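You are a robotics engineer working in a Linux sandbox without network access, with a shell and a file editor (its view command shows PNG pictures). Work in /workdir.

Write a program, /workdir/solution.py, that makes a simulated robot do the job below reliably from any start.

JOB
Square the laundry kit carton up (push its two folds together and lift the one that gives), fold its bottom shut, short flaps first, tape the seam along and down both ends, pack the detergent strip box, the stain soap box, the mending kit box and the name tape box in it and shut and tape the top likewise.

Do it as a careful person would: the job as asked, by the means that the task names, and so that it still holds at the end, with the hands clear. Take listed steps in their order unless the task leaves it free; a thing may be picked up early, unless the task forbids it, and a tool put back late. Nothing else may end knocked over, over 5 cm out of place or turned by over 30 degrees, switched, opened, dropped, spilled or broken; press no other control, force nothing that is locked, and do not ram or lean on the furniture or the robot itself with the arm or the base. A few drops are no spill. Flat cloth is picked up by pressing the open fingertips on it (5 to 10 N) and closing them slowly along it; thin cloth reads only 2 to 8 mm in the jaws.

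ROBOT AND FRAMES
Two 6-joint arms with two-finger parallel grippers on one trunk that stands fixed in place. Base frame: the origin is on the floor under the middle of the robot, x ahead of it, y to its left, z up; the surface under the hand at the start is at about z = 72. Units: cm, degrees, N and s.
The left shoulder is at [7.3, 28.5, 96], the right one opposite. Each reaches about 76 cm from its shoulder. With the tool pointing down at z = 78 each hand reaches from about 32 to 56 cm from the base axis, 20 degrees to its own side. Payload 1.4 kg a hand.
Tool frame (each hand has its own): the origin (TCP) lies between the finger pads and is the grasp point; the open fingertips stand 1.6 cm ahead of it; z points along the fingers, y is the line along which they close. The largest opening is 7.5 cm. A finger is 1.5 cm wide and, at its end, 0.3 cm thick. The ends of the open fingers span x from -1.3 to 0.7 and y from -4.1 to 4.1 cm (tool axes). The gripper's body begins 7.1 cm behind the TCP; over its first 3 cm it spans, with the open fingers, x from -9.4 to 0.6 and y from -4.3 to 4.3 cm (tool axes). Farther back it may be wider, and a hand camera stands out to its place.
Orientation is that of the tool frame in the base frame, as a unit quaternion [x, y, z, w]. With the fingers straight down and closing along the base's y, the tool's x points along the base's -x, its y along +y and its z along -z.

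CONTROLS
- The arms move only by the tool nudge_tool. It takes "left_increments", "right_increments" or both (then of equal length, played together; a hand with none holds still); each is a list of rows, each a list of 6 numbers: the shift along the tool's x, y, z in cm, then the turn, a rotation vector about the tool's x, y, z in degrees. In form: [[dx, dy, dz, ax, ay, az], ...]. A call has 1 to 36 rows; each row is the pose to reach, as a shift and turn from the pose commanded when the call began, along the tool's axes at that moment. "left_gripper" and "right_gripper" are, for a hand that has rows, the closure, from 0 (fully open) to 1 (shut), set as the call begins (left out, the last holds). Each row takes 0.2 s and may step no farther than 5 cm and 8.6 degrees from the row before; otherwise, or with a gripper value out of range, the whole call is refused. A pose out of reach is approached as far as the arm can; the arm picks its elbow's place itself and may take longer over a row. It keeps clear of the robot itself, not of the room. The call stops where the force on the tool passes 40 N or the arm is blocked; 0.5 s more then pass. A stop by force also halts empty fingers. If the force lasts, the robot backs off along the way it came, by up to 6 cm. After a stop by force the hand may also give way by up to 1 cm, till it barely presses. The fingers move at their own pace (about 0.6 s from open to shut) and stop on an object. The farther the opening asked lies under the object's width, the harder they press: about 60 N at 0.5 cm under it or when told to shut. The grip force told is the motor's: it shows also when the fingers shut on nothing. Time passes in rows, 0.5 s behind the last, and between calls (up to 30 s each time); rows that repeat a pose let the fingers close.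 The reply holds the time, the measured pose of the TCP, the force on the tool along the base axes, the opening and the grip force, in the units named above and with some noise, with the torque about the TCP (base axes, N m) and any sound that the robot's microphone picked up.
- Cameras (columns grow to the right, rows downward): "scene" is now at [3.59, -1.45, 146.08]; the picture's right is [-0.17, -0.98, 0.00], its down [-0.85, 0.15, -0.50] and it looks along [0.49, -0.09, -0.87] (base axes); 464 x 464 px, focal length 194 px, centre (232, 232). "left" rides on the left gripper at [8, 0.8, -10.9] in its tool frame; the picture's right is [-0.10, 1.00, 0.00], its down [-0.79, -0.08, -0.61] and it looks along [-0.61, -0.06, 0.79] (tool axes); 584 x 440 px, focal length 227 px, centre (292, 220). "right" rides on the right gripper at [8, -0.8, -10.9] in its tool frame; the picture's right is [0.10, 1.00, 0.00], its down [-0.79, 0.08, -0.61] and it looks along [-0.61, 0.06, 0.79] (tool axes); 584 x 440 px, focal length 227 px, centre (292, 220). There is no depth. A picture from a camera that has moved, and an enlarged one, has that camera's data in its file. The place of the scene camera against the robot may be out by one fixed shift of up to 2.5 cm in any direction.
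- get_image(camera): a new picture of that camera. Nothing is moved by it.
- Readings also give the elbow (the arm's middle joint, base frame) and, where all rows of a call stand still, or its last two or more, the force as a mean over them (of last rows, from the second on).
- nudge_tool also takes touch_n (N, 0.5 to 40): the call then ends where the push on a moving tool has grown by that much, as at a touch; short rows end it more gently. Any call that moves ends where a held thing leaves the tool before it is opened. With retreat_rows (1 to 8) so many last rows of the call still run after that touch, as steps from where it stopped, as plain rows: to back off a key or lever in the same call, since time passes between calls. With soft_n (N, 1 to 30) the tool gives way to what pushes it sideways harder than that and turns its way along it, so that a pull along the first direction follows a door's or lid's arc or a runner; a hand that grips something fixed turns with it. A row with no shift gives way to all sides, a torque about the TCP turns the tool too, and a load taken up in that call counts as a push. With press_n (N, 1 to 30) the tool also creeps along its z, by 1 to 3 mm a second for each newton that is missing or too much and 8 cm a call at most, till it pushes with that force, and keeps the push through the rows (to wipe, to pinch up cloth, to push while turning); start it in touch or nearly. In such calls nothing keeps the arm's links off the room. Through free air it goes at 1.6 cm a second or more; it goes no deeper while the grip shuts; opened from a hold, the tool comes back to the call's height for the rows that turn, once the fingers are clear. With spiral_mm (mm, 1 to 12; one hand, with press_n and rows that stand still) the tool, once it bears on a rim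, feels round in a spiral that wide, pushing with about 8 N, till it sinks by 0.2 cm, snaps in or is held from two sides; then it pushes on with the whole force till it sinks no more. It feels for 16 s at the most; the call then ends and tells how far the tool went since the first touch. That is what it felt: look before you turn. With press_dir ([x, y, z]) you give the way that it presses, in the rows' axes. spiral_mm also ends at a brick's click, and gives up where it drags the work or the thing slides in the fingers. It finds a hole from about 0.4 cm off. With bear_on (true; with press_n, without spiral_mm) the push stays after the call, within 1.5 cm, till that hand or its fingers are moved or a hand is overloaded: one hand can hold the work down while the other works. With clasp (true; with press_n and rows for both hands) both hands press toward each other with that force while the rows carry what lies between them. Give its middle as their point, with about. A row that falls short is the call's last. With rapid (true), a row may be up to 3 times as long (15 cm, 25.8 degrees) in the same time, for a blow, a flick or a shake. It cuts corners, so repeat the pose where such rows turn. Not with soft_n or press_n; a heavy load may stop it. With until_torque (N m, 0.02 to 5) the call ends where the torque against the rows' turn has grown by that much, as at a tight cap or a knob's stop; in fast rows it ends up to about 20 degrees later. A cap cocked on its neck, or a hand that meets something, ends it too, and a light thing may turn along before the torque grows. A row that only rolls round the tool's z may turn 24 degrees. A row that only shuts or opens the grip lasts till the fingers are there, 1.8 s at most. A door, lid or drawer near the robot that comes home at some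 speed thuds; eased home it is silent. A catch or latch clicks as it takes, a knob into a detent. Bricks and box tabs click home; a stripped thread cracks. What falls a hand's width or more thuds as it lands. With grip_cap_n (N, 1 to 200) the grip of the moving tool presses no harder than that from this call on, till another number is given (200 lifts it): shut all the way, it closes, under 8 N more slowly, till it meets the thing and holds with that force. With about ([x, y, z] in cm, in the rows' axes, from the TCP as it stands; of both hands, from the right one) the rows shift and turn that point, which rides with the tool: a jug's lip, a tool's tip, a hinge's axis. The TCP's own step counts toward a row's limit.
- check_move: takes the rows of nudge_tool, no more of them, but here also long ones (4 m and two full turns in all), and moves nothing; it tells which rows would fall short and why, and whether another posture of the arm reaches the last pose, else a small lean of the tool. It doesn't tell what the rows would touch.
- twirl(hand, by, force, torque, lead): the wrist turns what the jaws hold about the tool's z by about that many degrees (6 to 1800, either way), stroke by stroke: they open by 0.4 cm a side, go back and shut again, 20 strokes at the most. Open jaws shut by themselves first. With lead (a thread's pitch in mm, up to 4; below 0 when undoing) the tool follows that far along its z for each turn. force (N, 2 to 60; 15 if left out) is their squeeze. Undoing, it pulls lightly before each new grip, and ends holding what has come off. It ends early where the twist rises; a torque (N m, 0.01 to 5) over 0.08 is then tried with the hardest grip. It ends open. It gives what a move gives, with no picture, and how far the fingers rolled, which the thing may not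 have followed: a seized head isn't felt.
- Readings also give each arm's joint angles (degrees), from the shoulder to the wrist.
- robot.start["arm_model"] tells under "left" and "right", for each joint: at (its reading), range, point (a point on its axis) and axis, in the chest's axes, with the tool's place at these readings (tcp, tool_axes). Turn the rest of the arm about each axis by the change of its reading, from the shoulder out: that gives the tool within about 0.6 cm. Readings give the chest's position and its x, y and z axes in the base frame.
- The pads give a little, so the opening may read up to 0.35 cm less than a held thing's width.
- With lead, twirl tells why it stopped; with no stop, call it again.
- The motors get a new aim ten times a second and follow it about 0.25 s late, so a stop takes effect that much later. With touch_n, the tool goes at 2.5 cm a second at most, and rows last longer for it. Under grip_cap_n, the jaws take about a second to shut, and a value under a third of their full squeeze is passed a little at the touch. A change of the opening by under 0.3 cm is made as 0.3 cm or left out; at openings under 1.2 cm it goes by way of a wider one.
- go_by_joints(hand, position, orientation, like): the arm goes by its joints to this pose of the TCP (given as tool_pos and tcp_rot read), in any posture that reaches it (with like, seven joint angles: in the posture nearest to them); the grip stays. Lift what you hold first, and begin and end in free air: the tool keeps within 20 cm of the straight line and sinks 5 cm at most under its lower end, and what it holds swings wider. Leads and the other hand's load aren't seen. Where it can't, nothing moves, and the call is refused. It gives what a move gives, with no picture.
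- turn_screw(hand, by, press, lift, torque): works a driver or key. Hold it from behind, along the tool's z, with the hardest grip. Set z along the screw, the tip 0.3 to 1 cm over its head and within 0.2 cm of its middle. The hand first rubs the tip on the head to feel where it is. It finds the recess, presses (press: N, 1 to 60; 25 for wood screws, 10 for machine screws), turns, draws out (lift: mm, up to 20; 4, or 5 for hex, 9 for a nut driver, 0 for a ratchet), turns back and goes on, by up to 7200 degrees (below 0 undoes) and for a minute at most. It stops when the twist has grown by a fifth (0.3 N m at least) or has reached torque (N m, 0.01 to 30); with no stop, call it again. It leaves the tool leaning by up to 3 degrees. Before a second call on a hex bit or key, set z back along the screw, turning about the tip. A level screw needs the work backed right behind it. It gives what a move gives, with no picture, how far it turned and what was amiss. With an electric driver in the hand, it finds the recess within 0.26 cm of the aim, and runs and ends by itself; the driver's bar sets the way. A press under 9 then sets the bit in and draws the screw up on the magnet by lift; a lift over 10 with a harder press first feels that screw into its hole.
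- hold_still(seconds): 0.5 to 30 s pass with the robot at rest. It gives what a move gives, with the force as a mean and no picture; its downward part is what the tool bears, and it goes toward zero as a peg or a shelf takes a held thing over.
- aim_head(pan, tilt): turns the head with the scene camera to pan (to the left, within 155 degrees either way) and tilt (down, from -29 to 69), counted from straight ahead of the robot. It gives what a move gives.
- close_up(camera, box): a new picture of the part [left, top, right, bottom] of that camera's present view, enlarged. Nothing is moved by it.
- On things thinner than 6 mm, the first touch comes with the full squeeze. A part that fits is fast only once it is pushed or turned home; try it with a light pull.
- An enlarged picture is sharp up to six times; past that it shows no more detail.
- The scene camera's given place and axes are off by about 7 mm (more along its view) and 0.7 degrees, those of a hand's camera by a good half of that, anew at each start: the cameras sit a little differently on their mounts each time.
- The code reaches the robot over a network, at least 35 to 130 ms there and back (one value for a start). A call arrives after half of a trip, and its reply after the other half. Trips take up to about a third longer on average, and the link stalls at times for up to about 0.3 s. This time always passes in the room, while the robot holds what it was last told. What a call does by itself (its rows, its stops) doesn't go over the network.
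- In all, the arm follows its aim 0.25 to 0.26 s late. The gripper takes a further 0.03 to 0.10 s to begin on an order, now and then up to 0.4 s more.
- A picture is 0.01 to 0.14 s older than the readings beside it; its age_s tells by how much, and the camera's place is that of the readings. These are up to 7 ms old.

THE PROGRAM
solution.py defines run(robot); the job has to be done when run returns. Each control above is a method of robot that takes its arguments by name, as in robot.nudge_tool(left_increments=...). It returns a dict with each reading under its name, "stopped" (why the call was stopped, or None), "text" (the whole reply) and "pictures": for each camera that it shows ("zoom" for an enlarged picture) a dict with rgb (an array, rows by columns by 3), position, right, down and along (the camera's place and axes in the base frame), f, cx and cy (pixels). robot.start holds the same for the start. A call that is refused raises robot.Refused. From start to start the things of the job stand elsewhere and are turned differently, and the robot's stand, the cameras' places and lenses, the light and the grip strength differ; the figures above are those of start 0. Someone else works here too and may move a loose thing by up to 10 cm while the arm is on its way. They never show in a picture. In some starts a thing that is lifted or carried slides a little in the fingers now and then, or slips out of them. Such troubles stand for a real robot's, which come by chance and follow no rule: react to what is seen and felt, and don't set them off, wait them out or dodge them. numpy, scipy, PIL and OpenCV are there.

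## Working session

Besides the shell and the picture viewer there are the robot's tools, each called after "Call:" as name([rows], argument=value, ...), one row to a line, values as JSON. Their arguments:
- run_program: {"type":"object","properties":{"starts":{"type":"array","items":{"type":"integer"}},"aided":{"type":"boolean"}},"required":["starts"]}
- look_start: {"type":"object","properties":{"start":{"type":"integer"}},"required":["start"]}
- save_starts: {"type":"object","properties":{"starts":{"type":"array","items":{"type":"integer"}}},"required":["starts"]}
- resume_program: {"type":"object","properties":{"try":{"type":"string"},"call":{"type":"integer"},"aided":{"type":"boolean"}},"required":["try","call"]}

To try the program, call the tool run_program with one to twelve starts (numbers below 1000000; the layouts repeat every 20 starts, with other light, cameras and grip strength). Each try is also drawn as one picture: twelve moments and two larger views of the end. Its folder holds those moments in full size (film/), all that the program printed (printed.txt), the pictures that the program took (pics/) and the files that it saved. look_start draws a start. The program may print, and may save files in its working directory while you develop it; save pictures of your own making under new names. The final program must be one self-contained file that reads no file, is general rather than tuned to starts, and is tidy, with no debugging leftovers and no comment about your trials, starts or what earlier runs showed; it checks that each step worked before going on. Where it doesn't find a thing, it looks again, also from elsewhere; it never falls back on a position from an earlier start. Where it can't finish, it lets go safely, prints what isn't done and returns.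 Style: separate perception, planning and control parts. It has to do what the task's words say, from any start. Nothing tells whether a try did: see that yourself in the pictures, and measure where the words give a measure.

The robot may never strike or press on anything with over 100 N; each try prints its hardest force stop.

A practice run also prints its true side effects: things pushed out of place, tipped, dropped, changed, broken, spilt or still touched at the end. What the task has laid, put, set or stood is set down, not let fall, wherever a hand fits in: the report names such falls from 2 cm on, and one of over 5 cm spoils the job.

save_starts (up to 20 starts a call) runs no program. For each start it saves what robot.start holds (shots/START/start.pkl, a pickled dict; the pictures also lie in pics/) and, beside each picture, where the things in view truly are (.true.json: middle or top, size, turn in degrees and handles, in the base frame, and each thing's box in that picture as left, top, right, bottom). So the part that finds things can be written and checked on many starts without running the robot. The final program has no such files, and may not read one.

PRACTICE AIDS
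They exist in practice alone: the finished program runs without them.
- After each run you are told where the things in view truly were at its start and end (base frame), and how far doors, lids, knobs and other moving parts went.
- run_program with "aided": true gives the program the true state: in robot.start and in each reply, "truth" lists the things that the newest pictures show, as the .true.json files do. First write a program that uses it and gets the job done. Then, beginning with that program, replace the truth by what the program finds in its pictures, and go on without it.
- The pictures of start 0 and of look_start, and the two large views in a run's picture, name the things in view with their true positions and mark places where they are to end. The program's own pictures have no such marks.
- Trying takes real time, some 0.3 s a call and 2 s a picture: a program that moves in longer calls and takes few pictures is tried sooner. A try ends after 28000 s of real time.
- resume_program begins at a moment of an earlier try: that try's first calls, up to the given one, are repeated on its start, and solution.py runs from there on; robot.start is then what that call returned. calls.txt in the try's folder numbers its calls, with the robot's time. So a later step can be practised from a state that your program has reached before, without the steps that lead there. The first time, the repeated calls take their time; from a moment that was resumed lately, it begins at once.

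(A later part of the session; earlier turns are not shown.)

```bash
cd /workdir; cat lib/a_geo.py lib/b_shapes.py
```

```text
import itertools
import math
import re

import cv2
import numpy as np
from scipy.spatial.transform import Rotation

# ======================================================================================
# Geometry (cm, degrees; a pose is a 4 x 4 matrix)
# ======================================================================================

X, Y, Z = np.eye(3)


def unit(v):
    v = np.asarray(v, float)
    return v / np.linalg.norm(v, axis=-1, keepdims=True)


def sin(degrees):
    return math.sin(math.radians(degrees))


def cos(degrees):
    return math.cos(math.radians(degrees))


def wrapped(degrees, period=360.0):
    return (degrees + period / 2) % period - period / 2


def spun(vector):
    """Rotation matrix of a rotation vector."""
    return cv2.Rodrigues(np.radians(np.asarray(vector, float)))[0]


def rot(axis, degrees):
    return spun(np.asarray(axis, float) * degrees)


def rotvec(R):
    return Rotation.from_matrix(R).as_rotvec(degrees=True)


def squared(R):
    """The rotation nearest to a matrix."""
    u, _, vt = np.linalg.svd(R)
    return u @ vt


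def pose(R=None, p=(0, 0, 0)):
    T = np.eye(4)
    if R is not None:
        T[:3, :3] = R
    T[:3, 3] = p
    return T


def level(x, y, yaw, z):
    return pose(rot(Z, yaw), (x, y, z))


def heading(v):
    return math.degrees(math.atan2(v[1], v[0]))


def inv(T):
    return pose(T[:3, :3].T, -T[:3, :3].T @ T[:3, 3])


def apply(T, points):
    return np.asarray(points, float) @ T[:3, :3].T + T[:3, 3]


def shifted(T, v):
    return pose(T[:3, :3], T[:3, 3] + np.asarray(v, float))


def turned(T, axis, degrees, about):
    R, about = rot(axis, degrees), np.asarray(about, float)
    return pose(R, about - R @ about) @ T


def between(A, B, s):
    return pose(A[:3, :3] @ spun(rotvec(A[:3, :3].T @ B[:3, :3]) * s), A[:3, 3] * (1 - s) + B[:3, 3] * s)


def gap(A, B):
    """Distance and angle between two poses."""
    turn = (np.sum(A[:3, :3] * B[:3, :3]) - 1) / 2
    return float(np.linalg.norm(A[:3, 3] - B[:3, 3])), math.degrees(math.acos(min(1.0, max(-1.0, turn))))


# ======================================================================================
# The robot's shape and kinematics
# ======================================================================================

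TIP = np.array([-0.3, 0, 1.6])
OPEN = 7.5
FINGER = np.array([[-0.3, 0.2, 1.1, 0.5], [-0.5, 0.5, -1.2, 1.0], [-2.6, 0.7, -2.8, 1.0], [-0.6, 0.9, -4.2, 1.3],
                   [-5.0, 1.0, -5.3, 1.3], [-8.3, 1.2, -7.2, 1.4], [-0.6, 1.2, -6.8, 1.4]])
PALM = np.array([[-1.8, 2.2, -8.8, 2.3], [-1.8, -2.2, -8.8, 2.3], [-7.0, 2.2, -8.8, 2.3], [-7.0, -2.2, -8.8, 2.3],
                 [-4.4, 0, -12.5, 3.2], [-4.4, 0, -17.0, 3.6], [1.5, 0, -12.6, 1.0], [5.0, 0, -12.4, 1.0],
                 [8.7, 0, -12.0, 1.7]])
SHUT = np.vstack([np.linspace([x0, y0 * side, 1.6], [x1, y1 * side, -7.1], 18)
                  for side in (1, -1) for x0, x1, y0, y1 in ((0.7, 0.6, 0.3, 2.0), (-1.0, -9.4, 0.3, 2.8))])
FINGER_ENDS = 8
HAND_BALLS = 2 * len(FINGER) + len(PALM)


def hand_balls(opening):
    """Balls (x, y, z, radius) that fill the hand, the fingers' ends first."""
    finger = FINGER + [0, opening / 2, 0, 0]
    return np.vstack([np.stack([finger, finger * [1, -1, 1, 1]], 1).reshape(-1, 4), PALM])


def limbs(balls):
    """An arm's balls in convex groups; the first three are what its own camera sees of it."""
    return [balls[0:14:2], balls[1:14:2], balls[14:20], balls[20:23], balls[[19, 23, 24, 25]], balls[25:30], balls[29:32]]


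def placed(T, balls):
    centres = balls[:, :3] @ np.swapaxes(T[..., :3, :3], -1, -2) + T[..., None, :3, 3]
    return np.concatenate([centres, np.broadcast_to(balls[:, 3:], centres.shape[:-1] + (1,))], -1)


def tool_down(yaw=0.0, lean=0.0, tilt=0.0):
    """Tool axes pointing down, the fingers leant forward and tilted to the left, then turned by yaw."""
    return rot(Z, yaw) @ rot(X, tilt) @ rot(Y, 180 - lean)


def leant(yaw, lean, toward):
    """Tool axes pointing down and turned by yaw, the fingers then leant toward a heading."""
    return rot(rot(Z, toward) @ Y, -lean) @ tool_down(yaw)


def bulge(R, toward, height):
    """How far the shut fingers stand out beyond their tip, toward a wall that rises `height` above the tip."""
    points = (SHUT - TIP) @ R.T
    return float((points[points[:, 2] <= max(height, 1.0)] @ toward).max())


def tip_at(R, p, tip=TIP):
    return pose(R, np.asarray(p, float) - R @ tip)


class Kinematics:
    """One arm in the base frame: yaw, three pitches, wrist yaw and roll. Takes arrays of postures and poses."""
    USED = [0, 1, 3, 4, 5, 6]
    STRAIGHT = np.array([0.0, 0.0, 90.0, 0.0, 90.0, 0.0])
    STRETCHED = 37.5  # the elbow's least angle
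    STIFFNESS = np.array([3.5, 4.5, 4.5, 0.28, 0.27, 0.13])  # N m per degree

    def __init__(self, model, chest):
        self.range = np.array(model['range'], float)[self.USED]
        self.range[2, 0] = self.STRETCHED
        self.anchor(np.array(model['at'])[self.USED], np.array(model['point'])[self.USED] + chest,
                    unit([model['axis'][i] for i in self.USED]),
                    pose(squared(np.array(model['tool_axes']).T), np.array(model['tcp']) + chest))
        self.anchor(self.STRAIGHT, *self.chain(self.STRAIGHT))
        p, a = self.points, self.axes
        self.base, self.shoulder = p[0, :2], np.array([p[1, 0] - p[0, 0], p[1, 2]])
        self.upper, self.fore = (np.linalg.norm((p[i + 1] - p[i])[::2]) for i in (1, 2))
        self.fore_rise = math.atan2(p[3, 2] - p[2, 2], p[3, 0] - p[2, 0])
        self.wrist = p[4, 0] - p[3, 0]
        self.wrist_in_tool = apply(inv(self.home), [p[4, 0], p[3, 1], p[3, 2]])
        self.signs = np.sign([a[0, 2], a[4, 2], a[5, 0]])
        shoulder, elbow, wrist = (np.array([p[i, 0], p[0, 1], p[i, 2]]) for i in (1, 2, 3))
        root = np.array([elbow[0], elbow[1], wrist[2]])
        self.links = [(3, np.array([[*(wrist + self.wrist * X + 5.5 * Z), 3.6], [*(wrist + 2 * X + 2 * Z), 3.8]])),
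                      (2, np.array([[*(wrist + (root - wrist) * s), r]
                                    for s, r in ((0, 4.0), (0.25, 3.6), (0.5, 3.6), (0.75, 3.8), (1, 4.5))])),
                      (1, np.array([[*elbow, 5.0], [*((elbow + shoulder) / 2), 4.0]]))]

    def anchor(self, at, points, axes, home):
        self.at, self.points, self.axes, self.home = at, points, axes, home
        self.skew = np.array([np.cross(np.eye(3), axis) for axis in axes])

    def motions(self, q):
        """How each link has moved from the anchor posture."""
        a = np.radians(np.asarray(q, float) - self.at)[..., None, None]
        R = np.eye(3) + np.sin(a) * self.skew + (1 - np.cos(a)) * (self.skew @ self.skew)
        M = np.zeros(R.shape[:-2] + (4, 4))
        M[..., :3, :3], M[..., :3, 3], M[..., 3, 3] = R, self.points - (R @ self.points[..., None])[..., 0], 1
        for i in range(1, 6):
            M[..., i, :, :] = M[..., i - 1, :, :] @ M[..., i, :, :]
        return M

    def chain(self, q):
        """A point on each joint's axis, the axes and the tool's pose in one posture."""
        M = self.motions(q)
        points = (M[:, :3, :3] @ self.points[..., None])[..., 0] + M[:, :3, 3]
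        return points, (M[:, :3, :3] @ self.axes[..., None])[..., 0], M[5] @ self.home

    def forward(self, q):
        return self.motions(q)[..., 5, :, :] @ self.home

    def solve(self, T, farthest=np.inf):
        """Joint angles (elbow up, limits ignored); not a number where a pose is out of reach."""
        T = np.asarray(T, float)
        w = T[..., :3, :3] @ self.wrist_in_tool + T[..., :3, 3]
        dx, dy = w[..., 0] - self.base[0], w[..., 1] - self.base[1]
        yaw = np.arctan2(dy, dx)
        c, s = np.cos(yaw), np.sin(yaw)
        (xa, xb, xc), (za, zb, zc) = ((c * T[..., 0, i] + s * T[..., 1, i], c * T[..., 1, i] - s * T[..., 0, i],
                                       T[..., 2, i]) for i in (0, 2))
        pitch, side = np.arctan2(-zc, za), np.arcsin(np.clip(zb, -1, 1))
        cp, sp = np.cos(pitch), np.sin(pitch)
        roll = np.arctan2(xb * np.cos(side) - (xa * cp - xc * sp) * np.sin(side), -(xa * sp + xc * cp))
        r, h = np.hypot(dx, dy) - self.wrist * cp - self.shoulder[0], w[..., 2] + self.wrist * sp - self.shoulder[1]
        d = np.minimum(np.hypot(r, h), farthest)
        r, h = r * d / np.hypot(r, h), h * d / np.hypot(r, h)
        with np.errstate(invalid='ignore'):
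            lift = np.arctan2(h, r) + np.arccos((self.upper ** 2 + d * d - self.fore ** 2) / (2 * self.upper * d))
            lift = (lift + np.pi / 2) % (2 * np.pi) - np.pi / 2
            shoulder = np.pi / 2 - lift
            elbow = self.fore_rise - np.arctan2(h - self.upper * np.sin(lift), r - self.upper * np.cos(lift)) - shoulder
            bend = (pitch - shoulder - elbow + np.pi) % (2 * np.pi) - np.pi
        a, b, c = self.signs
        return self.STRAIGHT + np.degrees(np.stack([a * yaw, shoulder, elbow, bend, b * side, c * roll], -1))

    def margin(self, q):
        """Degrees left to the nearest joint limit."""
        return np.nan_to_num(np.minimum(q - self.range[:, 0], self.range[:, 1] - q).min(-1), nan=-180.0)

    def reachable(self, T):
        """Poses, each replaced by one near it if it lies beyond the arm's limits."""
        points = self.chain([0, 0, self.range[2, 0] + 1, 0, 90, 0])[0]
        q = np.clip(self.solve(T, np.linalg.norm((points[3] - points[1])[::2])), self.range[:, 0] + 1, self.range[:, 1] - 1)
        return np.where(((self.margin(self.solve(T)) > 1) | np.isnan(q).any(-1))[..., None, None], T, self.forward(np.nan_to_num(q)))

    def balls(self, q, opening=0.0, load=None):
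        """Balls that fill the hand, the arm and what it holds."""
        M = self.motions(np.nan_to_num(q))
        tool = M[..., 5, :, :] @ self.home
        parts = [placed(tool, hand_balls(opening))] + [placed(M[..., i, :, :], balls) for i, balls in self.links]
        return np.concatenate(parts + ([] if load is None else [placed(tool, load)]), -2)

    def straining(self, T, force, point=TIP):
        """The pose to command so that the soft arm stands at T and pushes with a force at a point of the tool."""
        q = self.solve(T)
        if np.isnan(q).any():
            return T
        points, axes, tool = self.chain(q)
        torques = np.cross(axes, apply(T, point) - points) @ np.asarray(force, float) / 100
        return self.forward(q + torques / self.STIFFNESS) @ inv(tool) @ T


# ======================================================================================
# The things of the job, as models made of boxes
# ======================================================================================

BOARD_Z = 72.9
HALF = np.array([11.36, 7.86])    # half the carton's outer length and width
PLY, WALL, FLAP = 0.18, 5.05, 7.7  # half the card's thickness, half a wall's height, a flap's length
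CORNERS = np.array(list(itertools.product((-1, 1), repeat=3)))


class Shape:
    """A thing with named parameters, the first three of which are its place and turn on the board."""
    COLOURS = ()
    SPACING = 1.2

    def __init__(self, x, y, yaw, **others):
        self.values = dict(x=x, y=y, yaw=yaw, **others)

    def __getitem__(self, name):
        return self.values[name]

    def changed(self, **values):
        twin = object.__new__(type(self))
        twin.__dict__.update(self.__dict__, values={**self.values, **values})
        return twin

    @property
    def foot(self):
        return level(self['x'], self['y'], self['yaw'], BOARD_Z)

    def parts(self):
        """The poses and half sizes of its boxes."""
        raise NotImplementedError

    def corners(self):
        T, half = self.parts()
        return ((CORNERS * half[:, None]) @ np.swapaxes(T[:, :3, :3], 1, 2) + T[:, None, :3, 3]).reshape(-1, 3)

    def rings(self):
        """Round outlines: (part, height over the part's middle, radius)."""
        return []

    def bounds(self):
        """The pose and half sizes of an upright box round it."""
        corners = apply(inv(self.foot), self.corners())
        low, high = corners.min(0), corners.max(0)
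        return self.foot @ pose(p=(low + high) / 2), (high - low) / 2


class Board(Shape):
    """The black face of the work board; x points away from the robot."""
    COLOURS = ('dark',)
    SPACING = 2.5

    def parts(self):
        return (self.foot @ pose(p=[0, 0, -0.01]))[None], np.array([[16.5, 43.5, 0.01]])


class Carton(Shape):
    """The carton. Its own x runs along the seams and its z along the tube, from the lower flaps to the upper ones.

    `stance` is 'lying' (on a long wall), 'stilts' (on its open lower flaps) or 'upright' (on the shut ones).
    `spread` is the angle between its walls; a flap's angle is 0 when open and 90 when shut."""
    COLOURS = ('card',)
    UPPER, LOWER = ('short+', 'long+', 'short-', 'long-'), ('foot short+', 'foot long+', 'foot short-', 'foot long-')

    def __init__(self, x, y, yaw, stance, **angles):
        super().__init__(x, y, yaw, **{'spread': 90.0, **dict.fromkeys(self.UPPER + self.LOWER, 0.0), **angles})
        self.stance = stance

    @property
    def frame(self):
        if self.stance == 'lying':
            return self.foot @ pose(rot(X, 90), [0, 0, 7.5 * sin(self['spread']) + 2 * PLY])
        return shifted(self.foot, Z * (WALL + (FLAP if self.stance == 'stilts' else PLY)))

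    @property
    def rim(self):
        """The height of the upper long flaps' hinges over the board."""
        return self.frame[2, 3] + WALL - BOARD_Z

    def parts(self):
        c, s = cos(self['spread']), sin(self['spread'])
        middle = np.array([[11, 0, 0], [-7.5 * c, 7.5 * s, 0], [-11, 0, 0], [7.5 * c, -7.5 * s, 0]])
        out = np.array([[s, c, 0], [0, 1, 0], [-s, -c, 0], [0, -1, 0]])
        along, middle, up = np.cross(out, Z), middle + PLY * out, np.tile(Z, (4, 1))
        T = np.tile(np.eye(4), (3, 4, 1, 1))
        T[0, :, :3] = np.stack([along, out, up, middle], -1)
        for i, (names, end) in enumerate(((self.UPPER, 1), (self.LOWER, -1)), 1):
            angle = np.radians([self[name] for name in names])[:, None]
            way = end * up * np.cos(angle) - out * np.sin(angle)
            hinge = middle + end * up * np.array([[WALL - 0.4], [WALL]] * 2)
            T[i, :, :3] = np.stack([along, np.cross(way, along), way, hinge + way * FLAP / 2], -1)
        half = [[7.6, PLY, WALL], [11.1, PLY, WALL]] * 2 + [[7.2, PLY, FLAP / 2], [10.7, PLY, FLAP / 2]] * 4
        return self.frame @ T.reshape(-1, 4, 4), np.array(half)


class Packet(Shape):
    """One of the small boxes; x runs along it."""
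    SPACING = 0.6
    KINDS = {'detergent strip box': ((12.0, 5.5, 2.8), 'teal'), 'stain soap box': ((8.5, 5.2, 3.0), 'yellow'),
             'mending kit box': ((8.0, 5.0, 2.2), 'red'), 'name tape box': ((9.0, 3.4, 2.4), 'blue')}

    def __init__(self, x, y, yaw, name, floor=0.0):
        super().__init__(x, y, yaw, floor=floor)
        self.name, self.half, self.COLOURS = name, np.array(self.KINDS[name][0]) / 2, self.KINDS[name][1:]

    @property
    def middle(self):
        return shifted(self.foot, Z * (self['floor'] + self.half[2]))

    def parts(self):
        return self.middle[None], self.half[None]


class Gun(Shape):
    """The tape gun on its side. The origin is under the roll's middle and x points from the handle to the roller."""
    COLOURS = ('red', 'amber')
    SPACING = 0.8
    MIDDLE = 2.9
    ROLLER = np.array([10.7, -6.0, MIDDLE])
    HANDLE = np.array([-12.35, -2.6, MIDDLE])
    BALLS = np.array([[-17.5, -2.6, 2.9, 1.7], [-14, -2.6, 2.9, 1.7], [-10.5, -2.6, 2.9, 1.7], [-6, -3.5, 1, 2.2],
                      [10.7, -6, 1.5, 1.6], [10.7, -6, 4.3, 1.6], [5, -4, 1.2, 2.5], [5, -4, 4.3, 2.0], [9.5, -3, 2.9, 2]] +
                     [[3 * cos(a), 3 * sin(a), 2.9, 3.4] for a in range(0, 360, 60)])

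    def parts(self):
        T = np.array([self.foot @ pose(p=self.HANDLE), self.foot @ pose(p=[0, 0, self.MIDDLE])])
        return T, np.array([[6.4, 1.15, 1.3], [3.9, 3.9, 2.4]])

    def rings(self):
        return [(1, 2.45, 5.45), (1, 2.5, 3.8)]
```

```bash
cd /workdir; cat lib/d_room.py lib/e_ctl.py
```

```text
# ======================================================================================
# Planning: free space and routes
# ======================================================================================

class Block:
    """An obstacle: a box with a pose and half sizes."""

    def __init__(self, T, half):
        self.T, self.back, self.half = T, inv(T), np.asarray(half, float)

    def distance(self, balls):
        d = np.abs(apply(self.back, balls[..., :3])) - self.half
        outside = np.sqrt((np.maximum(d, 0) ** 2).sum(-1))
        return (outside + np.minimum(d.max(-1), 0) - balls[..., 3]).min(-1)


class Cluster:
    """An obstacle made of balls."""

    def __init__(self, balls):
        self.balls = balls

    def distance(self, balls):
        p, q = balls[..., :3], self.balls[:, :3]
        d = np.sqrt(np.maximum((p * p).sum(-1)[..., None] + (q * q).sum(-1) - 2 * p @ q.T, 0))
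        return ((d - self.balls[:, 3]).min(-1) - balls[..., 3]).min(-1)


def apart(a, b):
    """The least distance between two sets of balls, posture by posture."""
    d = np.linalg.norm(a[..., :, None, :3] - b[..., None, :, :3], axis=-1)
    return (d - a[..., :, None, 3] - b[..., None, :, 3]).min((-1, -2))


PLATFORM = Block(pose(p=[3.25, 0, 86.9]), [12.5, 42.0, 3.0])
MAST = Block(pose(p=[0, 0, 120]), [4, 4, 31])


def fences(board, margin=0.0):
    """The arms stay over the board: clear of the walls off its ends and of what stands behind it."""
    slope = pose(rot(Y, 17), [19.5, 0, 0]) @ pose(p=[20, 0, 10])
    return [Block(board @ pose(p=[0, 106, 30]), [150, 50 + margin, 100]), Block(board @ pose(p=[0, -106, 30]), [150, 50 + margin, 100]),
            Block(board @ slope, [20, 34, 18])]


def room(kin, q, opening=0.0, avoid=(), touch=(), load=None):
    """For postures, the least of: cm to any obstacle, and fifths of the degrees to a joint limit.

    The fingers' ends and the load may meet the board and what is named in `touch`."""
    balls = kin.balls(q, opening, load)
    bulk = balls[..., FINGER_ENDS:balls.shape[-2] - (0 if load is None else len(load)), :]
    least = np.minimum(kin.margin(q) / 5, (bulk[..., 2] - bulk[..., 3]).min(-1) - BOARD_Z + 1)
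    for obstacle in (PLATFORM, MAST, *avoid):
        least = np.minimum(least, obstacle.distance(balls))
    for obstacle in touch:
        least = np.minimum(least, obstacle.distance(bulk) + 1)
    return least


def route(kin, start, goal, opening, avoid, load=None, wanted=3.0):
    """Postures through which an arm gets from start to goal in straight lines of its joints, and the room left."""
    ends = room(kin, np.array([start, goal]), opening, avoid, load=load)
    reach = np.array([0.7, 0.6, 0.5, 0.35, 0.35, 0.2])

    def rate(ways, steps):
        s = np.linspace(0, 1, steps + 1)[1:, None]
        q = np.concatenate([ways[:, i, None] * (1 - s) + ways[:, i + 1, None] * s for i in range(ways.shape[1] - 1)], 1)
        away = [np.linalg.norm((q - end) * reach, axis=-1) for end in (start, goal)]
        needed = np.minimum(wanted, np.minimum(*(e - 0.3 + 0.25 * np.maximum(d - 3, 0) for e, d in zip(ends, away))))
        lack = (needed - room(kin, q, opening, avoid, load=load)).max(1)
        return lack, np.linalg.norm(np.diff(ways, axis=1) * reach, axis=-1).sum(1)

    best = np.array([start, goal])
    lack = rate(best[None], 30)[0][0]
    chance = np.random.default_rng(0)
    for spread in (0.5, 1.0, 1.0, 1.6):
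        if lack <= 0:
            break
        near = np.array([start * 0.85 + goal * 0.15, start * 0.15 + goal * 0.85]) if len(best) == 2 else best[1:3]
        shake = (chance.normal(size=(70, 1, 6)) + chance.normal(size=(70, 2, 6)) * 0.6) * [14, 16, 16, 20, 14, 22]
        vias = np.clip(near + shake * spread, kin.range[:, 0] + 16, kin.range[:, 1] - 16)
        ways = np.concatenate([np.broadcast_to(start, (70, 1, 6)), vias, np.broadcast_to(goal, (70, 1, 6))], 1)
        lacks, lengths = rate(ways, 10)
        i = np.argmin(np.maximum(lacks, 0) * 60 + lengths)
        if lacks[i] < lack:
            best, lack = ways[i], lacks[i]
    return best, wanted - max(lack, 0)


def variants(*axes):
    """All combinations of some lists of values, each with a cost that grows with how late its values are listed."""
    return [(0.2 * sum(i for i, _ in combination), tuple(value for _, value in combination))
            for combination in itertools.product(*map(enumerate, axes))]


def choose(kin, options, poses_of, opening=0.0, avoid=(), touch=(), load=None, enough=4.0):
    """Options (cost, choice) with their merit and postures, best first; merit is the room left less the cost."""
    q = kin.solve(np.array([poses_of(*choice) for _, choice in options]))
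    merit = np.full(len(options), -99.0)
    able = kin.margin(q).min(1) > -10
    if able.any():
        merit[able] = np.minimum(room(kin, q[able], opening, avoid, touch, load).min(1), enough)
    order = np.argsort(np.array([cost for cost, _ in options]) - merit)
    return [(merit[i] - options[i][0], merit[i], options[i][1], q[i]) for i in order]


def choose_pair(kins, ranked, opening=0.0, keep=14):
    """Of both hands' ranked options, the two that leave the most room, also to each other."""
    heads = [[(merit, left, choice, kin.balls(q, opening)) for merit, left, choice, q in options[:keep]]
             for kin, options in zip(kins, ranked)]
    pairs = []
    for a, b in itertools.product(*heads):
        free = apart(a[3], b[3]).min() - 0.5
        pairs.append((min(a[0], b[0], free) + 0.2 * (a[0] + b[0]), min(a[1], b[1], free), a[2], b[2]))
    return max(pairs, key=lambda pair: pair[0])[1:]


def vantages(kin, mount, lens, points, avoid, near=22.0, far=42.0, steep=60.0):
    """Postures from which a hand's camera sees some points, and how good each is; `lens` is a view of that camera."""
    chance, n = np.random.default_rng(1), 9000
    azimuth, roll = chance.uniform(0, 2 * np.pi, (2, n, 1))
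    rise, distance = np.radians(chance.uniform(30, 89, (n, 1))), chance.uniform(near, far, (n, 1))
    ray = np.hstack([np.cos(azimuth) * np.cos(rise), np.sin(azimuth) * np.cos(rise), -np.sin(rise)])
    side = unit(np.cross(ray, Z))
    side = side * np.cos(roll) + np.cross(ray, side) * np.sin(roll)
    T = np.tile(np.eye(4), (n, 1, 1))
    T[:, :3, :3] = np.stack([np.cross(side, ray), side, ray], -1) @ Rotation.from_rotvec(Y * chance.uniform(0.2, 0.45, (n, 1))).as_matrix()
    T[:, :3, 3] = points.mean(0) - ray * distance - T[:, :3, :3] @ mount[:3, 3]
    q = kin.solve(T)
    able = np.flatnonzero(kin.margin(q) > 10)
    able = able[room(kin, q[able], OPEN, avoid) > 2] if len(able) else able
    seen = np.array([np.mean(lens.look_up(lens.clear, lens.project(points, eye)) *
                             ~hidden(eye[:3, 3], points, PLATFORM.T[None], PLATFORM.half[None] + 1)) for eye in T[able] @ mount])
    merit = 10 * seen - 0.05 * np.abs(np.degrees(rise[able, 0]) - steep) - 0.04 * distance[able, 0]
    return q[able], merit + (np.minimum(room(kin, q[able], OPEN, avoid), 4.5) if len(able) else 0)


# ======================================================================================
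# Control
# ======================================================================================

class Failed(Exception):
    """A step could not be done."""


class Lost(Failed):
    """What a hand held has left its fingers."""


class Arm:
    """One arm's state. Its poses are the true ones: `offsets` is what its joints stand off their readings."""

    def __init__(self, side, start):
        self.side, self.way = side, 1 if side == 'left' else -1
        self.kin = Kinematics(start['arm_model'][side], np.array(start['chest position']))
        self.offsets, self.load, self.busy, self.astray = np.zeros(6), None, False, False
        self.read(start)
        self.aim = self.pose.copy()
        self.mount = inv(self.pose) @ camera_pose(start['pictures'][side])

    def offset(self, T, sign):
        q = self.kin.solve(T)
        moved = self.kin.forward(np.nan_to_num(q) + sign * self.offsets)
        return np.where(np.isnan(q).any(-1)[..., None, None], T, moved)

    def calibrate(self, offsets, mount):
        aim, now = self.offset(np.array([self.aim, self.pose]), -1)
        self.kin.range = self.kin.range + offsets[:, None]
        self.offsets, self.q, self.mount = self.offsets + offsets, self.q + offsets, self.mount @ mount
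        self.aim, self.pose = self.offset(np.array([aim, now]), 1)

    def read(self, reply):
        s = self.side
        self.pose = self.offset(pose(Rotation.from_quat(reply[s + '_tcp_rot']).as_matrix(), reply[s + '_tool_pos']), 1)
        self.force = np.array(reply[s + '_wrist_force'], float)
        self.width = reply[s + '_width']
        self.q = np.array(reply[s + '_joint angles'])[Kinematics.USED] + self.offsets

    @property
    def tip(self):
        return apply(self.pose, TIP)

    def balls(self):
        return self.kin.balls(self.q, self.width, self.load)


class Rig:
    """The robot, commanded by absolute poses."""

    def __init__(self, robot):
        self.robot = robot
        self.left, self.right = Arm('left', robot.start), Arm('right', robot.start)
        self.arms = {'left': self.left, 'right': self.right}
        self.reply = robot.start
        self.heard = []

    def other(self, side):
        return self.right if side == 'left' else self.left

    def call(self, name, **arguments):
        reply = getattr(self.robot, name)(**arguments)
        if 'left_tool_pos' in reply:
            self.reply = reply
            for arm in self.arms.values():
                arm.read(reply)
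        if reply.get('heard'):
            self.heard.append(str(reply['heard']))
        return reply

    def settle(self, side):
        """After a stop, tell an arm in free air its aim afresh, so that the steps that follow count from a known pose."""
        arm = self.arms[side]
        if arm.astray:
            aim = arm.kin.reachable(shifted(arm.pose, 0.5 * Z))
            told = arm.offset(aim, -1)
            try:
                self.call('go_by_joints', hand=side, position=told[:3, 3].tolist(),
                          orientation=Rotation.from_matrix(told[:3, :3]).as_quat().tolist(), like=self.reply[side + '_joint angles'])
                arm.aim, arm.astray = aim, False
            except self.robot.Refused:
                arm.aim = arm.pose.copy()

    def wait(self, seconds):
        self.call('hold_still', seconds=seconds)

    def move(self, left=None, right=None, speed=15.0, spin=35.0, grip=None, hold=0, **options):
        """Run the hands through their waypoints together; returns why it stopped early, or None."""
        paths = {side: [self.arms[side].aim, *self.arms[side].kin.reachable(np.reshape(way, (-1, 4, 4)))]
                 for side, way in (('left', left), ('right', right)) if way is not None}
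        legs = max(len(path) for path in paths.values())
        paths = {side: path + [path[-1]] * (legs - len(path)) for side, path in paths.items()}
        rows = {side: [] for side in paths}
        for i in range(1, legs):
            gaps = [gap(path[i - 1], path[i]) for path in paths.values()]
            n = max(1, math.ceil(max(max(d / min(0.2 * speed, 4.5), a / min(0.2 * spin, 8.0)) for d, a in gaps) - 1e-6))
            for side, path in paths.items():
                rows[side] += [between(path[i - 1], path[i], (k + 1) / n) for k in range(n)]
        rows = {side: way + [way[-1]] * hold for side, way in rows.items()}
        total = len(next(iter(rows.values())))
        size = math.ceil(total / math.ceil(total / 36))
        for first in range(0, total, size):
            why = self.play({side: way[first:first + size] for side, way in rows.items()}, grip or {}, options)
            if why:
                return why
        return None

    def play(self, rows, grip, options):
        arguments = dict(options)
        for side, way in rows.items():
            told = self.arms[side].offset(np.array([self.arms[side].aim] + way), -1)
            steps = inv(told[0]) @ told[1:]
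            arguments[side + '_increments'] = np.hstack([steps[:, :3, 3], rotvec(steps[:, :3, :3])]).round(3).tolist()
            if side in grip:
                arguments[side + '_gripper'] = float(np.clip(1 - grip[side] / OPEN, 0, 1))
        reply = self.call('nudge_tool', **arguments)
        short = [key for key in reply if 'out of reach' in key]
        if short:
            self.wait(0.6)
        for side, way in rows.items():
            arm = self.arms[side]
            if any(side in key for key in short):
                arm.aim, arm.astray = arm.pose.copy(), True
            elif reply['stopped']:
                arm.aim, arm.astray = self.aim_after_stop(arm, [arm.aim] + way, reply['stopped']), True
            else:
                arm.aim = way[-1]
        for arm in self.arms.values():
            if arm.load is not None and arm.side not in grip and arm.width < 1.0:
                arm.load = None
                raise Lost(f'what the {arm.side} hand held has slipped out')
        return reply['stopped'] or (str(reply[short[0]]) if short else None)

    @staticmethod
    def aim_after_stop(arm, rows, why):
        """After a touch the command lies on the rows, as far along as the tool got; else it lies at the tool."""
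        if "on the row's line" not in why:
            return arm.pose.copy()
        last = min(int(re.search(r'row (\d+)', why).group(1)), len(rows) - 1)
        near = [between(rows[i], rows[i + 1], s) for i in range(max(0, last - 4), last) for s in np.linspace(0, 1, 21)]
        return min(near, key=lambda T: np.hypot(*np.multiply(gap(T, arm.pose), (1, 0.1))))

    def servo(self, left=None, right=None, tries=3, within=0.3, limit=22.0, sideways=False, **options):
        """Bring the soft arms to poses by adding their present lag to the command; True when they got there."""
        goals = {side: T for side, T in (('left', left), ('right', right)) if T is not None}
        for _ in range(tries):
            aims = {}
            for side, T in goals.items():
                arm = self.arms[side]
                lag = arm.aim[:3, 3] - arm.pose[:3, 3]
                if sideways:
                    lag[2] = np.clip(lag[2], -0.8, 1.2)
                aims[side] = pose(arm.aim[:3, :3] @ arm.pose[:3, :3].T @ T[:3, :3], T[:3, 3] + lag)
            if self.move(**aims, **options):
                return False
            misses = [self.arms[side].tip - apply(T, TIP) for side, T in goals.items()]
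            if max(np.linalg.norm(miss[:2] if sideways else miss) for miss in misses) < within:
                return True
            if max(np.linalg.norm(self.arms[side].force) for side in goals) > limit:
                break
        return False

    def march(self, left=None, right=None, limit=16.0):
        """Push through waypoints one by one, making up for the arms' lag; False if that took too much force."""
        ways = {side: way for side, way in (('left', left), ('right', right)) if way is not None}
        for goals in zip(*ways.values()):
            self.servo(**dict(zip(ways, goals)), tries=2, within=0.6, limit=limit, sideways=True, speed=4)
            if self.reply['stopped'] or max(np.linalg.norm(self.arms[side].force) for side in ways) > limit:
                return False
        return True

    def follow(self, side, postures, goal, **options):
        """Move one arm along straight lines of its joints to a pose."""
        kin, way = self.arms[side].kin, []
        for a, b in zip(postures, postures[1:]):
            way += list(kin.forward(np.linspace(a, b, int(np.abs(b - a).max() / 5.5) + 2)[1:]))
        return self.move(**{side: way[:-1] + [goal]}, **{'speed': 22, 'spin': 42, **options})
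```

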